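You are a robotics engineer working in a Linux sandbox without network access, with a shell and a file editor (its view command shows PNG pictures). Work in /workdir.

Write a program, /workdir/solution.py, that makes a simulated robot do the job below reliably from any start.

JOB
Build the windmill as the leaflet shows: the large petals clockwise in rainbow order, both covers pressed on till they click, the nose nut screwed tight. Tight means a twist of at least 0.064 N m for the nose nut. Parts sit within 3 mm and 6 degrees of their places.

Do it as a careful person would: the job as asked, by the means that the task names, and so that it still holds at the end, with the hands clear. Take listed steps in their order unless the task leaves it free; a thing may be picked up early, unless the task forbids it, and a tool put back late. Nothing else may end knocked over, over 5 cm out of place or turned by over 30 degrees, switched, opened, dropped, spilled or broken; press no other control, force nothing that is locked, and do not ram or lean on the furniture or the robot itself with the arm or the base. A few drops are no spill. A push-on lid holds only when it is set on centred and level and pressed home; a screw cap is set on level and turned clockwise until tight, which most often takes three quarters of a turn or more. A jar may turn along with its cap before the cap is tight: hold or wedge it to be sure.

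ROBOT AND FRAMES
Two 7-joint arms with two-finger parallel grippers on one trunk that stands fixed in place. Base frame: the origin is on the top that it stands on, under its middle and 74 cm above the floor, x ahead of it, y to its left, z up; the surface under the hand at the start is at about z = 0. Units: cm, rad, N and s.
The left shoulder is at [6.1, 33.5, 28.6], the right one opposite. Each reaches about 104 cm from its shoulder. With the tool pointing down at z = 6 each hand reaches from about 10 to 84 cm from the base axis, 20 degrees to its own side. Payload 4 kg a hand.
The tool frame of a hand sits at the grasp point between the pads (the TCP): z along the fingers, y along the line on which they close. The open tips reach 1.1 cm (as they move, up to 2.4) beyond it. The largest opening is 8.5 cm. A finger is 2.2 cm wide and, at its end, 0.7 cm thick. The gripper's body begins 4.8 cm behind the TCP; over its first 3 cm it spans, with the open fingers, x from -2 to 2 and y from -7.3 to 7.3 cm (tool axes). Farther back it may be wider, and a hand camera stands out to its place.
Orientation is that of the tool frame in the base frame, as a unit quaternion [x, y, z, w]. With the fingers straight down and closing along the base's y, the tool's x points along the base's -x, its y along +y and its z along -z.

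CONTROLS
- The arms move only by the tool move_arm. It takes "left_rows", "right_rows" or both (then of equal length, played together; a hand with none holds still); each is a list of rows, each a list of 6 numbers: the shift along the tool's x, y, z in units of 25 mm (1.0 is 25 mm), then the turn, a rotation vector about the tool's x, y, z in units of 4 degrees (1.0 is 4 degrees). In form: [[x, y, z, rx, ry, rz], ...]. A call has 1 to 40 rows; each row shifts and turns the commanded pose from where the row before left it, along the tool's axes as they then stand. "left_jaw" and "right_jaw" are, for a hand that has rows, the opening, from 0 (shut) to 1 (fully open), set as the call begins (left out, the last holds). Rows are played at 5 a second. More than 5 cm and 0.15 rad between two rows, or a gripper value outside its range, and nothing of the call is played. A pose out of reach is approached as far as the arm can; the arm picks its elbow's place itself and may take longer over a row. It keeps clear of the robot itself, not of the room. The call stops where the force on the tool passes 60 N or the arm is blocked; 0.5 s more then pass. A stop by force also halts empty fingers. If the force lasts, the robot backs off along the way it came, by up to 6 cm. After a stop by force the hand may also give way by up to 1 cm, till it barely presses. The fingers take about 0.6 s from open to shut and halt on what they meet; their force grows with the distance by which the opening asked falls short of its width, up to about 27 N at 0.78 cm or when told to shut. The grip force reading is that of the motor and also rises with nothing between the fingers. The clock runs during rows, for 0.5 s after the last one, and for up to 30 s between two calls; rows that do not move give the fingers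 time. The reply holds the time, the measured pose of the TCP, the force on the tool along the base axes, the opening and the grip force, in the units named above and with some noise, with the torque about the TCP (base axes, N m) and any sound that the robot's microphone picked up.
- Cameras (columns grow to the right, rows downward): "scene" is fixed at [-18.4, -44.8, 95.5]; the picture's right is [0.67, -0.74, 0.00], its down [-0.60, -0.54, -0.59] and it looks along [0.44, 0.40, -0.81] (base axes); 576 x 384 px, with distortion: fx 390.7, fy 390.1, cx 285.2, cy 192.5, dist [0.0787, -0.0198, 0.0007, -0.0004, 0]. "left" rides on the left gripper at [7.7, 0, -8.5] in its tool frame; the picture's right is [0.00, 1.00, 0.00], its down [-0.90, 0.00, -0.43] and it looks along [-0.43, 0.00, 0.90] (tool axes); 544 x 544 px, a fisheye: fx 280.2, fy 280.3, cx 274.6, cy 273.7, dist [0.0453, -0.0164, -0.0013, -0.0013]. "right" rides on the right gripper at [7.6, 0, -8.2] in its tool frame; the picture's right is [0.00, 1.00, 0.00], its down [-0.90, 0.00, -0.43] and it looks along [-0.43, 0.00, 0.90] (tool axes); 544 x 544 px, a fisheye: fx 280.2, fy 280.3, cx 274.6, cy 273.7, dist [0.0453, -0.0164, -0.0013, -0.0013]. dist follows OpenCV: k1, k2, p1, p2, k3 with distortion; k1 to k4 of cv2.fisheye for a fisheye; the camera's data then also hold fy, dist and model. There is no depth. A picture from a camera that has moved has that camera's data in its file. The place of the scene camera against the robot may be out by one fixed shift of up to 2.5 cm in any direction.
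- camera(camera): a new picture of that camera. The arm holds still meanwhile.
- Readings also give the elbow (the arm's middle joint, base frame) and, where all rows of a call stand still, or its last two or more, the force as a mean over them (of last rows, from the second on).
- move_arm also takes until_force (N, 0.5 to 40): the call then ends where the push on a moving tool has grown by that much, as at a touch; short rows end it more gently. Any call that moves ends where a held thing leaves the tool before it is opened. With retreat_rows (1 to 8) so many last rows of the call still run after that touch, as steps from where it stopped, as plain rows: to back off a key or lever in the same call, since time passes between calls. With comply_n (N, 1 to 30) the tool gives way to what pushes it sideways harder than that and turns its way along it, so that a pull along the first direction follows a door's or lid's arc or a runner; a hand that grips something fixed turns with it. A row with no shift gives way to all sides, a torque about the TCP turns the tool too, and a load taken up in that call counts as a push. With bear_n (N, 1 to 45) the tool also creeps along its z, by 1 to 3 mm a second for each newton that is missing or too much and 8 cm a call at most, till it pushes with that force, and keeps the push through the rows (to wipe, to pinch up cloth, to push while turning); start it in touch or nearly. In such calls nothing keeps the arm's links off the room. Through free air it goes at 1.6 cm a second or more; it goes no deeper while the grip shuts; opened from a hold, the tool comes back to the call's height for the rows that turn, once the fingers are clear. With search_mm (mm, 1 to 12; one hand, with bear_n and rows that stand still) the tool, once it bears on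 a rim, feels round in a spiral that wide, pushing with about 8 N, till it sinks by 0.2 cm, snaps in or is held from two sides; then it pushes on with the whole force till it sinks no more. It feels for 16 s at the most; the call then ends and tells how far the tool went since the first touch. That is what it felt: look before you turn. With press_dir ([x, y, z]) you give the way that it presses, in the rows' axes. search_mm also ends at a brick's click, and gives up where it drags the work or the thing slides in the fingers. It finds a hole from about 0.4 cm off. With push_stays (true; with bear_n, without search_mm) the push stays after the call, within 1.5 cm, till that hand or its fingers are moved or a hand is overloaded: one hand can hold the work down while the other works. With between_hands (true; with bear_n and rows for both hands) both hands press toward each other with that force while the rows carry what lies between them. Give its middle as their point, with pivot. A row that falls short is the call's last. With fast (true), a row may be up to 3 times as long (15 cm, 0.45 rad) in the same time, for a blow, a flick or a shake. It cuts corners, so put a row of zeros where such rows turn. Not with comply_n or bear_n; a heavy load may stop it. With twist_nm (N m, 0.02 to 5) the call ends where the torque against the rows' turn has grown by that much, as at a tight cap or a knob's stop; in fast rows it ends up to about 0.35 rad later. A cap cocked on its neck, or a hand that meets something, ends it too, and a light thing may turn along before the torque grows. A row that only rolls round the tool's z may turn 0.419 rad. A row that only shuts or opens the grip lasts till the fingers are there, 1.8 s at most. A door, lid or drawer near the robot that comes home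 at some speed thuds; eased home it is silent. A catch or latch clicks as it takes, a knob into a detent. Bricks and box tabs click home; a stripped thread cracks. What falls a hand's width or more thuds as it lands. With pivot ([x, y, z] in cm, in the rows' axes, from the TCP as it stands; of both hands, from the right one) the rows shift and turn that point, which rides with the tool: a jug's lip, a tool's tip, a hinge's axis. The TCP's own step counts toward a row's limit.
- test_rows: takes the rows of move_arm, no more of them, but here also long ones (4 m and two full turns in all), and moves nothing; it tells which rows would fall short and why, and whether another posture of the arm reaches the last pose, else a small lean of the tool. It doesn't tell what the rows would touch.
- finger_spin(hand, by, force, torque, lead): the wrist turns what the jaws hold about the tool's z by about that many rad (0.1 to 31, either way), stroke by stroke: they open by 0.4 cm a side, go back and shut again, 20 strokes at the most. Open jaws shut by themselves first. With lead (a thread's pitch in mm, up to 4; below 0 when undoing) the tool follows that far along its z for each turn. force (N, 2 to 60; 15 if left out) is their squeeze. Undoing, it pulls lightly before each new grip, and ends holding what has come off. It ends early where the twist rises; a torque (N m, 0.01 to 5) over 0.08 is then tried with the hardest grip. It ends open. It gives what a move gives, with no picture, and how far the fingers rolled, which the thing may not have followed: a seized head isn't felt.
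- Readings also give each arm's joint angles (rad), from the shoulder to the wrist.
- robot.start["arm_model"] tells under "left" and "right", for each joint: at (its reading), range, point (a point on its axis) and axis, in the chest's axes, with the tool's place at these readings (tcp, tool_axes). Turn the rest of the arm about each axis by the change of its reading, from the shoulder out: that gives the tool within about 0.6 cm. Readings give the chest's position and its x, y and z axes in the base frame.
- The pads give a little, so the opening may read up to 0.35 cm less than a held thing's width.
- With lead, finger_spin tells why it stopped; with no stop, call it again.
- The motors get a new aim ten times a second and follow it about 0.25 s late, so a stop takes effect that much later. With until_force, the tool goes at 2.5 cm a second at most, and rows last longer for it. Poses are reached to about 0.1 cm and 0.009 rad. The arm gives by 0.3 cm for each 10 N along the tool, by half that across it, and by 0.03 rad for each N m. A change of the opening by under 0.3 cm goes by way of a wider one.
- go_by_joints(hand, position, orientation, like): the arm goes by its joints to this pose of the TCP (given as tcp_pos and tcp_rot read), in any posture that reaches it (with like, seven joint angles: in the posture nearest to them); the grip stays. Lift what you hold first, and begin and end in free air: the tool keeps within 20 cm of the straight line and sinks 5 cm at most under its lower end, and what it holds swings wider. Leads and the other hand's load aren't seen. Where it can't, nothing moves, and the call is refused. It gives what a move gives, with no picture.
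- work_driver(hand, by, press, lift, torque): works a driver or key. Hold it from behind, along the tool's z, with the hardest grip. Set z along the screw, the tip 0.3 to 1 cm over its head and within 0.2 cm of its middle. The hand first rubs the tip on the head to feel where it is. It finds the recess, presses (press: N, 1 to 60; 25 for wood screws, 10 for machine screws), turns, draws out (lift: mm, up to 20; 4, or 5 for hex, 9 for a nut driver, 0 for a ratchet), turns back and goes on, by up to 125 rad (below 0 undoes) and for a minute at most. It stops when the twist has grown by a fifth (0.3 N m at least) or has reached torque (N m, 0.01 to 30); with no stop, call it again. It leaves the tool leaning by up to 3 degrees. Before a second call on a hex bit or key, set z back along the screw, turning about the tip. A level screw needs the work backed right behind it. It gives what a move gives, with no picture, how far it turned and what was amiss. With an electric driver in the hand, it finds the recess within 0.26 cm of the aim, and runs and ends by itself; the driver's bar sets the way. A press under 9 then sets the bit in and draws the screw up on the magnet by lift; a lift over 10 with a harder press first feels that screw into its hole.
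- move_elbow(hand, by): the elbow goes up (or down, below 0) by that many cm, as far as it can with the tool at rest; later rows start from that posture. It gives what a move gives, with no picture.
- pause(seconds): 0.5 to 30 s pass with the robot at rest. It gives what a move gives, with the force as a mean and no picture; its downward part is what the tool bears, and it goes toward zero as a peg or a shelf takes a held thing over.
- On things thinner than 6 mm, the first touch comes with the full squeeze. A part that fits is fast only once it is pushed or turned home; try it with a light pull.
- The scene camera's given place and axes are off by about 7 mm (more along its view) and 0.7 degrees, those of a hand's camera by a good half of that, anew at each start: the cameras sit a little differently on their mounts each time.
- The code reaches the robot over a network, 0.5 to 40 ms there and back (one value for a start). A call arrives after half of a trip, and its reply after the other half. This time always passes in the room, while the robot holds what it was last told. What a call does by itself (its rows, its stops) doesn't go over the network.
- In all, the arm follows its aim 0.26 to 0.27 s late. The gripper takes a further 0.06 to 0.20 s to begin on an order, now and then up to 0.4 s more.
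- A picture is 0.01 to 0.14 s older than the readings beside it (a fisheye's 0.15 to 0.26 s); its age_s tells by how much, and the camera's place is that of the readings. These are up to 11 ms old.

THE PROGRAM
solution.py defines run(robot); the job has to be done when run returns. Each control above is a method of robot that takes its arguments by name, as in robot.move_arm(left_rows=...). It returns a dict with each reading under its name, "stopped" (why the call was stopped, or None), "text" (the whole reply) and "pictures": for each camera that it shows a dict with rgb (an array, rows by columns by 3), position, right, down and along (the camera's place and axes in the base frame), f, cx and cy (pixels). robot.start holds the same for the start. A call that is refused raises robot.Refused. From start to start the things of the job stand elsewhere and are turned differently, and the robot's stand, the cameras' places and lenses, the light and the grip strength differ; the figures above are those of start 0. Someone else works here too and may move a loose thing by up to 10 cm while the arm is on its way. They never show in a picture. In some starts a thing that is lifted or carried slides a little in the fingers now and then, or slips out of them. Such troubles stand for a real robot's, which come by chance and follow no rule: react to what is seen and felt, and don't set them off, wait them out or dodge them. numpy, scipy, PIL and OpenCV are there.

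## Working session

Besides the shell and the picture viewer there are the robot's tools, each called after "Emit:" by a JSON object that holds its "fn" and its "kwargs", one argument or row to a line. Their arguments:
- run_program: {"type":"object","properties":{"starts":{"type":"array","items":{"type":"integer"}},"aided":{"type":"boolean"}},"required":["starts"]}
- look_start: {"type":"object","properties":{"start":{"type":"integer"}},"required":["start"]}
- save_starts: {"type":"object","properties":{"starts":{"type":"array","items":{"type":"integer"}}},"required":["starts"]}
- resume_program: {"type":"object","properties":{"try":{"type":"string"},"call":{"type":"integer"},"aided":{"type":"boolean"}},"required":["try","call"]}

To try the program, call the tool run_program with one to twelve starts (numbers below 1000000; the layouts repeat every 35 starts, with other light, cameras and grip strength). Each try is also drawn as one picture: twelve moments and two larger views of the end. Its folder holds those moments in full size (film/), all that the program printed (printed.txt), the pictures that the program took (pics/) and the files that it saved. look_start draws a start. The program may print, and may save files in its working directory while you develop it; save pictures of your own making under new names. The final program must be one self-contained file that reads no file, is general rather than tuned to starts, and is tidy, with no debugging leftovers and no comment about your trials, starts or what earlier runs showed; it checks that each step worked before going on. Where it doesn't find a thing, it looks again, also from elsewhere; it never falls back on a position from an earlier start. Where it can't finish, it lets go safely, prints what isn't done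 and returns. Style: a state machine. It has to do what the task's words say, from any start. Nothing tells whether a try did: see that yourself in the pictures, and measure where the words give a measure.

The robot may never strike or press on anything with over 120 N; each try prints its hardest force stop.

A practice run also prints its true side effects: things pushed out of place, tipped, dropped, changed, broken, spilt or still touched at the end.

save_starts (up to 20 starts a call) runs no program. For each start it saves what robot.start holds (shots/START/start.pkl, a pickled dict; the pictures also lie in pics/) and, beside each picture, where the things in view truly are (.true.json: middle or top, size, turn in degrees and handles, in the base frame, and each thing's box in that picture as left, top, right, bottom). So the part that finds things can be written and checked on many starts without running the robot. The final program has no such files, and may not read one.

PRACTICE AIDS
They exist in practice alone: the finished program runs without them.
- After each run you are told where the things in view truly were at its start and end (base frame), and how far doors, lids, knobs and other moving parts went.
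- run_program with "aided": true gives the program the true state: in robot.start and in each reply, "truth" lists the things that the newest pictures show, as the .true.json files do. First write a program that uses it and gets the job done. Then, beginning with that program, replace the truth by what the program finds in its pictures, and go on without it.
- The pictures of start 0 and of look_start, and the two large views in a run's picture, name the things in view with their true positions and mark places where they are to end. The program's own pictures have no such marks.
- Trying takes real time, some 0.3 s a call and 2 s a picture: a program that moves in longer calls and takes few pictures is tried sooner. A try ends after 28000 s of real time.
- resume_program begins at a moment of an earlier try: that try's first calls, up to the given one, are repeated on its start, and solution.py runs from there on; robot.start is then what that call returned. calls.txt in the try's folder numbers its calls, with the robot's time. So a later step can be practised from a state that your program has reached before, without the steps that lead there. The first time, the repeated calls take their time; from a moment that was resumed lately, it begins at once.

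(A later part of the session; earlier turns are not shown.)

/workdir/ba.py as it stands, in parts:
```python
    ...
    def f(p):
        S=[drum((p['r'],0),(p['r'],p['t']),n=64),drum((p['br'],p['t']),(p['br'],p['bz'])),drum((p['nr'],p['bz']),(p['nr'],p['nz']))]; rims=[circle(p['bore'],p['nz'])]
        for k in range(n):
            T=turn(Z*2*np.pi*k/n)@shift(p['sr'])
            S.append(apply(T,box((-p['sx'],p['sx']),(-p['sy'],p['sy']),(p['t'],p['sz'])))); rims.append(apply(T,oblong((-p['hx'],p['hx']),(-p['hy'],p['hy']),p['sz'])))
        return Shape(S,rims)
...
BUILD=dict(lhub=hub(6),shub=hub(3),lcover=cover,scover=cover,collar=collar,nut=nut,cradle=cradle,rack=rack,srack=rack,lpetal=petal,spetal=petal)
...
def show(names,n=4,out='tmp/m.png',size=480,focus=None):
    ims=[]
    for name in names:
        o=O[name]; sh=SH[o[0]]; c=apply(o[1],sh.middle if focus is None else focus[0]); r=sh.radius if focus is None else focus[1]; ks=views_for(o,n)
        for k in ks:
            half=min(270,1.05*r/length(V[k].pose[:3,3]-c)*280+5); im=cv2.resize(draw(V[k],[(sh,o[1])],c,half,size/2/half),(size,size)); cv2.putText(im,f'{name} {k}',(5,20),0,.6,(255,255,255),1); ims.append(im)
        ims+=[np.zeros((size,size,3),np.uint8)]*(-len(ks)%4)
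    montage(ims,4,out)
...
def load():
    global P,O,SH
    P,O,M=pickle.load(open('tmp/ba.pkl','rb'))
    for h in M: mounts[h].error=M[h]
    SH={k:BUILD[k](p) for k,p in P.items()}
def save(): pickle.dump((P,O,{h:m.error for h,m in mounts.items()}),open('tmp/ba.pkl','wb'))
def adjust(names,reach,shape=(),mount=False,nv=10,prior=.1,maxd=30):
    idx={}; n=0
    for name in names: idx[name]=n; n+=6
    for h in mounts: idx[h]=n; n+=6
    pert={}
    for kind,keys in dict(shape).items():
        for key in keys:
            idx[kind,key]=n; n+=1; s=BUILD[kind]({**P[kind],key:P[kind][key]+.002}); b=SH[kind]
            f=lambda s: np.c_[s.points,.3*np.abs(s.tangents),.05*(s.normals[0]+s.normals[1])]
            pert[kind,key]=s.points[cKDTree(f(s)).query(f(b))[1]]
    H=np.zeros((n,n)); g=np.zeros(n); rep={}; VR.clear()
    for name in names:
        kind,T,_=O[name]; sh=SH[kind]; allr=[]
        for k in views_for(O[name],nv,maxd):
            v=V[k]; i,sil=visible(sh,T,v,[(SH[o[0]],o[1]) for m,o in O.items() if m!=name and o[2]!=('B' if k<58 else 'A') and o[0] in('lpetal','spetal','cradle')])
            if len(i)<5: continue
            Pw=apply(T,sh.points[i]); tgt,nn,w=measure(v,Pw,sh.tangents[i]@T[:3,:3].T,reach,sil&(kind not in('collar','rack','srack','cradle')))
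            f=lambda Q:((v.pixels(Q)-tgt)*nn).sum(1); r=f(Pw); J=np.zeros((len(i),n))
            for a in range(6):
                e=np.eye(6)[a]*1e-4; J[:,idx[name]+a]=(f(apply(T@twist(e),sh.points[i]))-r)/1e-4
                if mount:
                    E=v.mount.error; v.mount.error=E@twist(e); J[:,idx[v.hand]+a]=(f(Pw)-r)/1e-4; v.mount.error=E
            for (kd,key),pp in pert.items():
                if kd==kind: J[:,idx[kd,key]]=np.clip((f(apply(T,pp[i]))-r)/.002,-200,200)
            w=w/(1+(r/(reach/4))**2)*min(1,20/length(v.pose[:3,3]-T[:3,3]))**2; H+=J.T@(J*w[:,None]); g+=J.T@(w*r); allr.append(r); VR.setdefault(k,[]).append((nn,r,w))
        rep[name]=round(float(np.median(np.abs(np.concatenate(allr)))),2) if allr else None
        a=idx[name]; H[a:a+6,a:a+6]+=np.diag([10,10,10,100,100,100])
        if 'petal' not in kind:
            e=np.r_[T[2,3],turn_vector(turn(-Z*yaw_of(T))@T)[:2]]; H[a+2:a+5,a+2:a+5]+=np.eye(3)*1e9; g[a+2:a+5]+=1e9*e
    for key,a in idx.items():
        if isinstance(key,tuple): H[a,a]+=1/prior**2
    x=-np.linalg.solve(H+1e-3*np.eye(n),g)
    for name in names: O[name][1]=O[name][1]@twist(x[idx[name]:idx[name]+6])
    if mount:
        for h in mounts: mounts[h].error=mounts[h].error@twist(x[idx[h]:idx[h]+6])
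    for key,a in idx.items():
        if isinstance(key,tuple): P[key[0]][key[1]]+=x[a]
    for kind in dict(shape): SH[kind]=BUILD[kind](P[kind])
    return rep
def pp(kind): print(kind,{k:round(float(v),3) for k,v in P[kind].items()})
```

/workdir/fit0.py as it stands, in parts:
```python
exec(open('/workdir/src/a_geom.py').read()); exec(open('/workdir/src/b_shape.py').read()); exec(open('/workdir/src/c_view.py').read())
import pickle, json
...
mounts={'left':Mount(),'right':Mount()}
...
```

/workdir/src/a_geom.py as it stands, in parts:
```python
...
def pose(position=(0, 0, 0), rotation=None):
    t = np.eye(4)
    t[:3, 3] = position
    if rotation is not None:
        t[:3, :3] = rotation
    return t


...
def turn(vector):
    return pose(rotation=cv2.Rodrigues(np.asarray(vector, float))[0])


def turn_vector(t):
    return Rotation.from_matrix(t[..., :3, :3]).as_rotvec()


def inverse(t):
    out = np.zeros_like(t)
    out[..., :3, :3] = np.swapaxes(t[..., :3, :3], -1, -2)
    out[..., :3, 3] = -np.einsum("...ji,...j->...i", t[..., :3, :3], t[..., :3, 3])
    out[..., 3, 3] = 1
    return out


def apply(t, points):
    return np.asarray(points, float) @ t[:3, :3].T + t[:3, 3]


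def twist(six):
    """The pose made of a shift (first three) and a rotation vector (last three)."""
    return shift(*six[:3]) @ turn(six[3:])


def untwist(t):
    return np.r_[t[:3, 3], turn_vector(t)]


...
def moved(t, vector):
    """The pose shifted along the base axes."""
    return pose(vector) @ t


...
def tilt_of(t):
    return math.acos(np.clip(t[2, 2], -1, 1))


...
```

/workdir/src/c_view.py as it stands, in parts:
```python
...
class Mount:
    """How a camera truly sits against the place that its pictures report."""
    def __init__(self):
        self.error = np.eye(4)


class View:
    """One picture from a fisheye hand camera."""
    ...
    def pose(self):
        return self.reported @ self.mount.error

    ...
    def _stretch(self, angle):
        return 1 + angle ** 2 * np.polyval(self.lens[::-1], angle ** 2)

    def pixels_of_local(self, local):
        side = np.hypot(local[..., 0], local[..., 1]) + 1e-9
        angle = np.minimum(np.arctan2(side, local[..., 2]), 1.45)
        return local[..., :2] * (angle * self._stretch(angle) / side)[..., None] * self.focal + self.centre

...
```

```bash
cd /workdir; python3 - <<'EOF'
s=open('src/c_view.py').read()
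s=s.replace("        self.error = np.eye(4)\n","        self.error = np.eye(4)\n        self.offset = np.zeros(3)\n        self.zoom = 0.0\n")
s=s.replace("return self.reported @ self.mount.error","return moved(self.reported @ self.mount.error, self.mount.offset)")
s=s.replace("(angle * self._stretch(angle) / side)[..., None] * self.focal + self.centre","(angle * self._stretch(angle) / side)[..., None] * self.focal * (1 + self.mount.zoom) + self.centre")
open('src/c_view.py','w').write(s)
s=open('ba.py').read()
s=s.replace("for h in mounts: idx[h]=n; n+=6","for h in mounts: idx[h]=n; n+=10")
s=s.replace("            for (kd,key),pp","""            if mount:
                for a in range(3): J[:,idx[v.hand]+6+a]=(f(Pw-np.eye(3)[a]*1e-4)-r)/1e-4
                if mount>1: v.mount.zoom+=1e-5; J[:,idx[v.hand]+9]=(f(Pw)-r)/1e-5; v.mount.zoom-=1e-5
            for (kd,key),pp""")
s=s.replace("    x=-np.linalg","    for h in mounts:\n        a=idx[h]+6; H[a:a+3,a:a+3]+=np.eye(3)*100; g[a:a+3]+=100*mounts[h].offset\n    x=-np.linalg")
s=s.replace("mounts[h].error@twist(x[idx[h]:idx[h]+6])","mounts[h].error@twist(x[idx[h]:idx[h]+6]); mounts[h].offset=mounts[h].offset+x[idx[h]+6:idx[h]+9]; mounts[h].zoom+=x[idx[h]+9]")
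s=s.replace("for h in M: mounts[h].error=M[h]","for h in M:\n        if isinstance(M[h],dict): mounts[h].__dict__.update(M[h])\n        else: mounts[h].error=M[h]").replace("{h:m.error for h,m in mounts.items()}","{h:m.__dict__ for h,m in mounts.items()}")
s=s.replace("    keep=[]","    keep=[]; ks=[k for k in ks if k not in (13,14,17,18,20,26,28,42,48,53,56,96,109,50,36)]")
open('ba.py','w').write(s)
EOF
cat > tmp/t5.py <<'EOF'
exec(open('ba.py').read())
load()
P['lhub']['nr']=P['shub']['nr']=.6
pet=['yellow','green','purple','red','blue','s1','s2','s3']
rigid=['lhub','shub','lcover','scover','collar','nut']
sp={k:list(P[k]) for k in ['lhub','shub','lcover','scover','collar','nut','lpetal','spetal']}
for k in ('lpetal','spetal'): sp[k].remove('ch'); sp[k].remove('cw')
for k in ('lhub','shub'): sp[k].remove('nr')
for r in (3,3,3,2.5,2.5,2.5,2.5): rep=adjust(pet+rigid,r,sp,mount=2,nv=14,prior=.02,maxd=40)
print(rep)
for k in sp: pp(k)
for h in mounts: print(h,untwist(mounts[h].error),mounts[h].offset,mounts[h].zoom)
for k,o in O.items(): print(k,apply(o[1],SH[o[0]].middle),np.degrees(Rotation.from_matrix(o[1][:3,:3]).as_euler('ZYX')),np.degrees(tilt_of(o[1])),apply(o[1],SH[o[0]].corners)[:,2].min())
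save()
show(['cradle'],8,focus=([2,0,7],9))
show(['rackL','rackR','srack'],4,out='tmp/m2.png')
EOF
time python3 tmp/t5.py
```

```text
{'yellow': 0.32, 'green': 0.27, 'purple': 0.27, 'red': 0.25, 'blue': 0.32, 's1': 0.29, 's2': 0.25, 's3': 0.21, 'lhub': 0.38, 'shub': 0.45, 'lcover': 0.36, 'scover': 0.33, 'collar': 0.41, 'nut': 0.5}
lhub {'r': 4.407, 't': 0.187, 'br': 1.109, 'bz': 3.394, 'nr': 0.6, 'nz': 3.933, 'bore': 0.387, 'sr': 3.205, 'sx': 0.94, 'sy': 0.736, 'sz': 1.872, 'hx': 0.645, 'hy': 0.443}
shub {'r': 3.494, 't': 0.022, 'br': 1.086, 'bz': 3.391, 'nr': 0.6, 'nz': 3.936, 'bore': 0.378, 'sr': 2.299, 'sx': 0.917, 'sy': 0.718, 'sz': 1.87, 'hx': 0.649, 'hy': 0.482}
lcover {'r': 3.983, 't': 0.184, 'kr': 1.178, 'kz': 1.39, 'bore': 0.378}
scover {'r': 3.079, 't': 0.177, 'kr': 1.17, 'kz': 1.388, 'bore': 0.392}
collar {'r': 0.877, 'h': 1.297, 'bore': 0.397}
nut {'r': 1.296, 'h1': 0.99, 'r2': 1.17, 'h': 1.67}
lpetal {'hx': 0.772, 'hy': 0.569, 'hz': 1.43, 'px': 0.591, 'py': 0.38, 'pz': 1.719, 'x0': 0.786, 'L': 9.095, 'bz': 0.866, 'pitch': 0.493, 'ht': -0.115, 'wa0': 0.525, 'wb0': 0.591, 'ha0': -0.083, 'hb0': -0.055, 'wa1': 0.651, 'wb1': 0.677, 'ha1': -0.082, 'hb1': -0.085, 'wa2': 1.105, 'wb2': 1.124, 'ha2': -0.06, 'hb2': -0.093, 'wa3': 1.75, 'wb3': 1.762, 'ha3': -0.033, 'hb3': -0.058, 'wa4': 2.5, 'wb4': 2.488, 'ha4': 0.018, 'hb4': 0.015, 'wa5': 3.263, 'wb5': 3.229, 'ha5': 0.089, 'hb5': 0.093, 'wa6': 3.769, 'wb6': 3.734, 'ha6': 0.144, 'hb6': 0.147, 'wa7': 3.895, 'wb7': 3.872, 'ha7': 0.155, 'hb7': 0.162, 'wa8': 3.554, 'wb8': 3.553, 'ha8': 0.117, 'hb8': 0.125, 'wa9': 2.857, 'wb9': 2.865, 'ha9': 0.046, 'hb9': 0.057, 'wa10': 1.951, 'wb10': 1.969, 'ha10': -0.029, 'hb10': -0.011, 'wa11': 1.033, 'wb11': 1.061, 'ha11': -0.097, 'hb11': -0.068, 'ch': 0.15, 'cw': 0.12}
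spetal {'hx': 0.785, 'hy': 0.561, 'hz': 1.469, 'px': 0.607, 'py': 0.402, 'pz': 1.73, 'x0': 0.65, 'L': 5.061, 'bz': 0.802, 'pitch': -0.5, 'ht': -0.022, 'wa0': 0.35, 'wb0': 0.294, 'ha0': -0.036, 'hb0': -0.026, 'wa1': 0.514, 'wb1': 0.516, 'ha1': -0.068, 'hb1': -0.038, 'wa2': 0.661, 'wb2': 0.662, 'ha2': 0.003, 'hb2': -0.03, 'wa3': 1.003, 'wb3': 1.012, 'ha3': -0.004, 'hb3': -0.024, 'wa4': 1.471, 'wb4': 1.454, 'ha4': 0.036, 'hb4': -0.003, 'wa5': 1.935, 'wb5': 1.855, 'ha5': 0.061, 'hb5': 0.069, 'wa6': 2.258, 'wb6': 2.178, 'ha6': 0.085, 'hb6': 0.074, 'wa7': 2.346, 'wb7': 2.275, 'ha7': 0.089, 'hb7': 0.084, 'wa8': 2.146, 'wb8': 2.09, 'ha8': 0.07, 'hb8': 0.069, 'wa9': 1.751, 'wb9': 1.678, 'ha9': 0.052, 'hb9': 0.056, 'wa10': 1.202, 'wb10': 1.147, 'ha10': 0.014, 'hb10': 0.0, 'wa11': 0.64, 'wb11': 0.602, 'ha11': -0.025, 'hb11': -0.016, 'ch': 0.15, 'cw': 0.12}
left [ 0.154 -0.453 -0.552 -0.005  0.001  0.002] [-0.041 -0.013 -0.04 ] -8.832037645917073e-05
right [-0.617  0.193 -1.188 -0.001  0.006 -0.005] [ 0.041  0.013 -0.138] -0.0008124626172508631
lhub [13.727 30.88   1.967] [84.759 -0.     0.   ] 0.00010745344254279549 -7.879657439156596e-06
shub [ 16.131 -41.244   1.968] [-0.616  0.     0.   ] 9.447999740902423e-05 -5.347059747306125e-06
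lcover [32.585 48.034  0.695] [ 1.326 -0.     0.   ] 0.00025697452144229097 -1.841888303661645e-05
scover [ 29.858 -36.74    0.694] [-4.621  0.     0.   ] 1.846994795519993e-05 -1.225209243152826e-06
collar [25.238  1.89   0.649] [ 3.191 -0.     0.   ] 1.668685248064749e-05 -3.817796889860174e-07
nut [14.327 20.078  0.835] [-4.161 -0.     0.   ] 3.613187824220427e-05 -6.769414274346992e-07
cradle [46.35 -3.    7.65] [0. 0. 0.] 0.0 0.0
rackL [33.4 16.   1.1] [0. 0. 0.] 0.0 0.0
rackR [ 33.4 -22.    1.1] [0. 0. 0.] 0.0 0.0
srack [ 48.8 -19.    1.1] [90.  0.  0.] 0.0 0.0
yellow [ 41.911 -26.624   2.826] [-90.46    2.906  -0.239] 2.916175300991131 0.7326622941141034
green [36.271 29.126  1.075] [-125.609   12.265  -36.2  ] 37.950802945789874 -0.09522029620446348
purple [17.473  5.139  1.079] [ 79.657  12.2   -36.895] 38.58603224243644 -0.10156140454212115
red [41.19   7.456  1.089] [-170.072   12.036  -37.152] 38.78407540476287 -0.08433273978749578
blue [ 30.433 -18.036   2.216] [-74.882  -0.764 -27.678] 27.687781070460666 -0.040221463402247526
s1 [ 59.062 -31.46    1.342] [137.667 -13.384  80.772] 81.02518676968434 -0.09227679656321575
s2 [ 41.609 -13.528   1.366] [105.952 -13.291  80.948] 81.19283873267867 -0.058735491285457964
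s3 [ 53.934 -16.262   1.376] [-123.854  -13.356   81.37 ] 81.60501717001699 -0.05102972645276638
real	0m34.157s
user	0m52.413s
sys	0m3.823s
```

View /workdir/tmp/m.png

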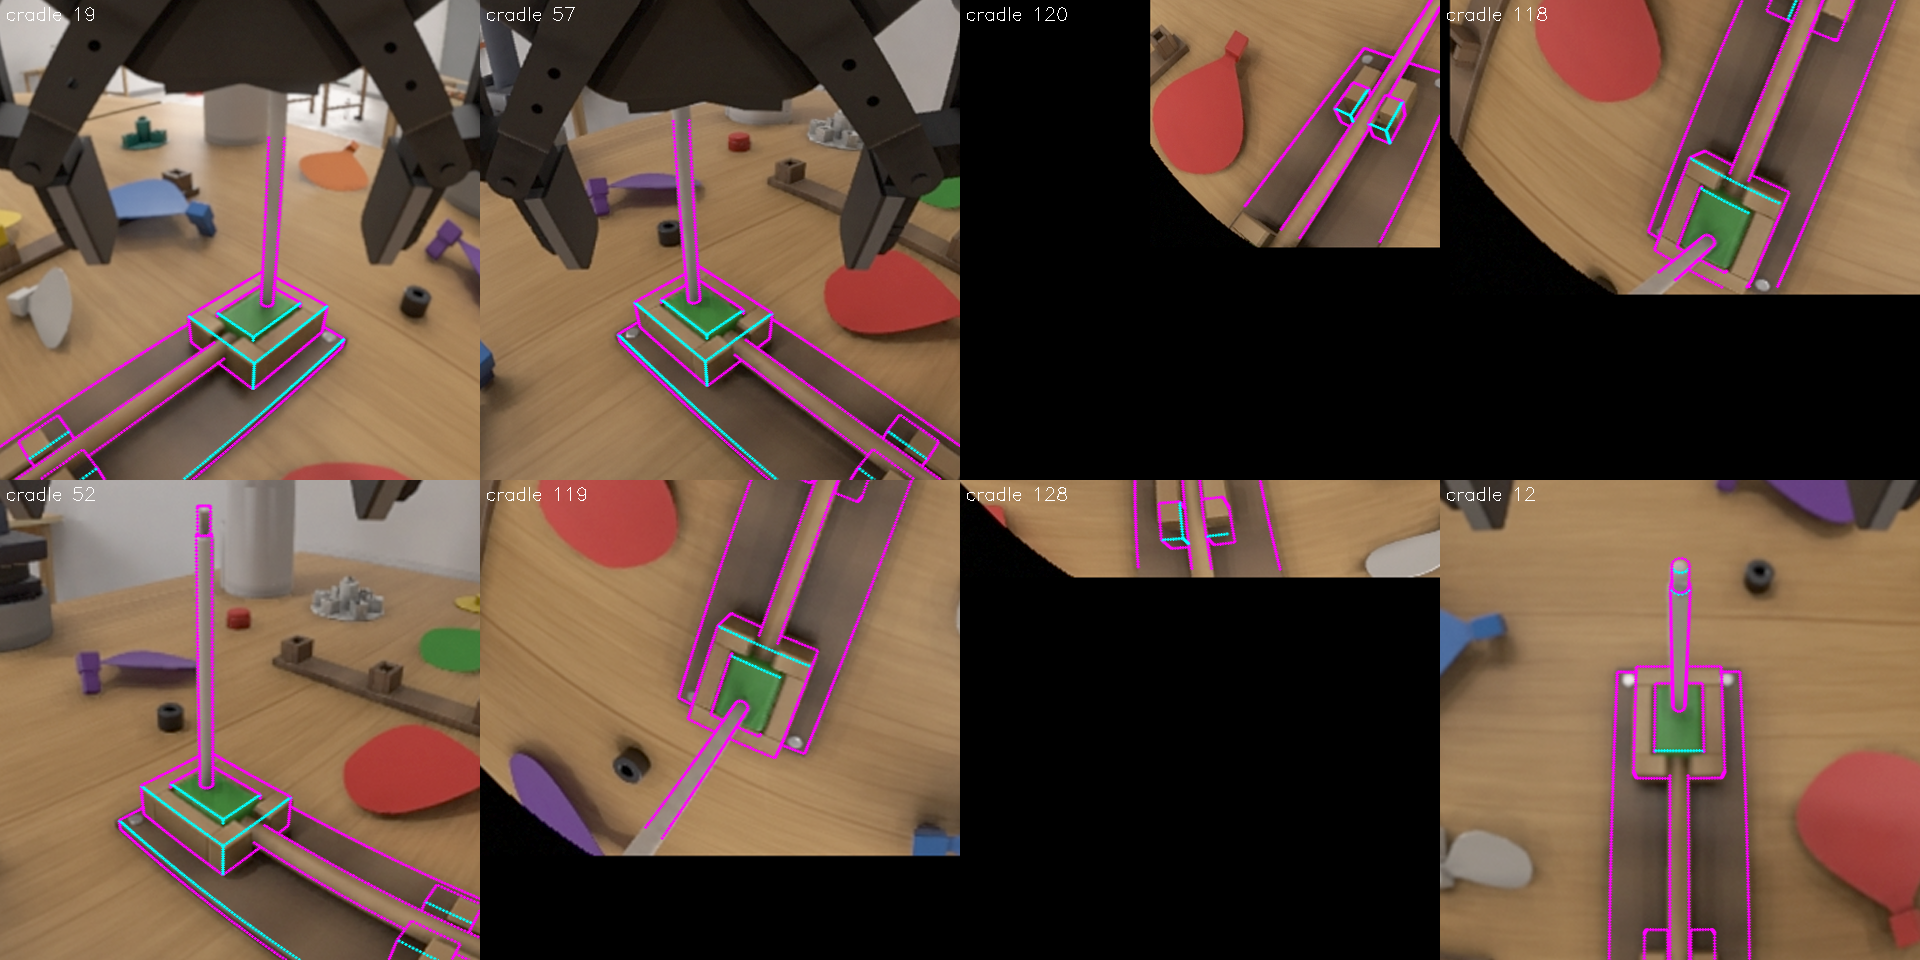

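```bash
cd /workdir; cat > tmp/t6.py <<'EOF'
exec(open('ba.py').read())
load()
for h in mounts: mounts[h].offset[2]+=.1; mounts[h].zoom=0
for k in ('lhub','shub'): P[k].update(t=.3,bz=3.5,nz=4.05,sz=1.98,br=1.1)
for k in ('lcover','scover'): P[k].update(t=.3,kz=1.5,kr=1.18)
P['collar'].update(h=1.4); P['nut'].update(h1=1.1,h=1.78)
P['cradle'].update(d0=12.4,d1=14.4)
for k,o in O.items():
    if 'petal' in o[0]: o[1]=moved(o[1],[0,0,.1])
SH={k:BUILD[k](p) for k,p in P.items()}
fx=['cradle','rackL','rackR','srack']
for r in (12,10,8,6): print(adjust(fx,r,nv=30,maxd=45))
sp={k:list(P[k]) for k in ['cradle','rack','srack']}
for r in (8,6,6,5,5,4,4,3,3,3): print(adjust(fx,r,sp,nv=30,prior=.02,maxd=45))
for k in sp: pp(k)
for k in fx: print(k,untwist(O[k][1]))
save()
show(['rackL','rackR','srack','cradle'],4)
from scipy.optimize import least_squares
for h in mounts:
    E=[(e['R'],v.reported[:3,:3]) for e,v in zip(logs,V) if e['hand']==h]
    N=np.array([[0,1,0],[-math.cos(rad(25.5)),0,-math.sin(rad(25.5))],[-math.sin(rad(25.5)),0,math.cos(rad(25.5))]]).T
    f=lambda x: np.concatenate([turn_vector(C.T@turn(x[:3])[:3,:3]@R@N@turn(x[3:])[:3,:3]) for R,C in E])
    r=least_squares(f,np.zeros(6)); print(h,r.x*1e3,r.fun.std()*1e3)
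    print('cam in tool',untwist(moved(pose(rotation=N),[0,0,0])))
out=[]
for s in range(25):
    st=pickle.load(open(f'shots/{s}/start.pkl','rb'))
    for h in mounts:
        v=View(st['pictures'][h],Mount()); T=pose(st[h+'_tcp_pos'],Rotation.from_quat(st[h+'_tcp_rot']).as_matrix()); M=inverse(T)@v.reported
        out.append(np.r_[M[:3,3],1e3*turn_vector(N.T@M[:3,:3]),v.focal,v.centre,v.lens[0]])
print(np.array(out)[:10]); print(np.mean(out,0),np.std(out,0))
EOF
time python3 tmp/t6.py
```

```text
{'cradle': 1.33, 'rackL': 1.96, 'rackR': 1.73, 'srack': 3.96}
{'cradle': 1.17, 'rackL': 1.64, 'rackR': 1.52, 'srack': 3.21}
{'cradle': 1.05, 'rackL': 1.38, 'rackR': 1.38, 'srack': 2.55}
{'cradle': 0.94, 'rackL': 1.16, 'rackR': 1.15, 'srack': 1.94}
{'cradle': 1.03, 'rackL': 1.38, 'rackR': 1.37, 'srack': 2.48}
{'cradle': 0.52, 'rackL': 0.89, 'rackR': 0.89, 'srack': 1.77}
{'cradle': 0.46, 'rackL': 0.69, 'rackR': 0.69, 'srack': 1.71}
{'cradle': 0.42, 'rackL': 0.56, 'rackR': 0.57, 'srack': 1.47}
{'cradle': 0.41, 'rackL': 0.52, 'rackR': 0.55, 'srack': 1.43}
{'cradle': 0.37, 'rackL': 0.46, 'rackR': 0.48, 'srack': 1.1}
{'cradle': 0.37, 'rackL': 0.44, 'rackR': 0.48, 'srack': 1.06}
{'cradle': 0.35, 'rackL': 0.41, 'rackR': 0.44, 'srack': 0.83}
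{'cradle': 0.35, 'rackL': 0.4, 'rackR': 0.44, 'srack': 0.83}
{'cradle': 0.34, 'rackL': 0.4, 'rackR': 0.44, 'srack': 0.83}
cradle {'x0': -2.592, 'x1': 16.987, 'w': 3.473, 't': 0.582, 'g0': -1.276, 'g1': 2.403, 'gw': 1.353, 'gz': 2.428, 'ar': 0.362, 'az': 14.244, 'tr': 0.253, 'tz': 15.276, 'c0': -2.182, 'c1': 3.385, 'cw': 2.215, 'cz': 2.39, 'sz': 1.647, 'sr': 0.504, 'd0': 11.985, 'd1': 14.48, 'dy0': 0.638, 'dy1': 1.736, 'dz': 2.102}
rack {'l': 10.076, 'w': 1.382, 't': 0.727, 'd': 8.501, 'sx': 0.911, 'sy': 1.135, 'sz': 2.445}
srack {'l': 7.291, 'w': 1.356, 't': 0.753, 'd': 5.93, 'sx': 1.043, 'sy': 1.31, 'sz': 2.271}
cradle [34.023 -3.018  0.     0.    -0.    -0.   ]
rackL [33.527 15.968  0.     0.    -0.    -0.   ]
rackR [ 33.52  -21.994   0.      0.     -0.     -0.   ]
srack [ 48.501 -19.368   0.     -0.      0.      1.572]
left [-1.201 -0.283  1.506  0.25  -0.15   0.33 ] 0.7801605181420835
cam in tool [ 0.     0.     0.    -0.349 -0.349  1.542]
right [-0.753 -0.219  0.887  0.258  0.124 -0.32 ] 0.7162162729550019
cam in tool [ 0.     0.     0.    -0.349 -0.349  1.542]
[[  7.63    0.01   -8.45    0.33   -0.199  -0.99  280.2   280.3   274.6   273.7     0.045]
 [  7.65    0.     -8.29   -0.431  -0.144  -0.567 280.2   280.3   274.6   273.7     0.045]
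 [  7.79   -0.04   -8.43   -0.431  -1.168   1.476 280.2   280.3   274.6   273.7     0.045]
 [  7.653  -0.02   -8.545   0.004  -1.2     0.461 280.2   280.3   274.6   273.7     0.045]
 [  7.59   -0.03   -8.4    -1.101   1.083  -0.389 280.2   280.3   274.6   273.7     0.045]
 [  7.733   0.05   -8.555   0.004   1.868   0.102 280.2   280.3   274.6   273.7     0.045]
 [  7.64   -0.11   -8.42   -0.027   0.015  -0.731 280.2   280.3   274.6   273.7     0.045]
 [  7.65    0.02   -8.56    0.107   0.042  -0.897 280.2   280.3   274.6   273.7     0.045]
 [  7.66   -0.1    -8.42   -1.192  -0.299   0.828 280.2   280.3   274.6   273.7     0.045]
 [  7.68    0.05   -8.54   -1.415   0.214   0.21  280.2   280.3   274.6   273.7     0.045]]
[  7.679   0.002  -8.474  -0.02   -0.101  -0.202 280.2   280.3   274.6   273.7     0.045] [0.053 0.05  0.066 0.934 1.014 0.98  0.    0.    0.    0.    0.   ]
real	0m36.197s
user	0m52.983s
sys	0m5.872s
```

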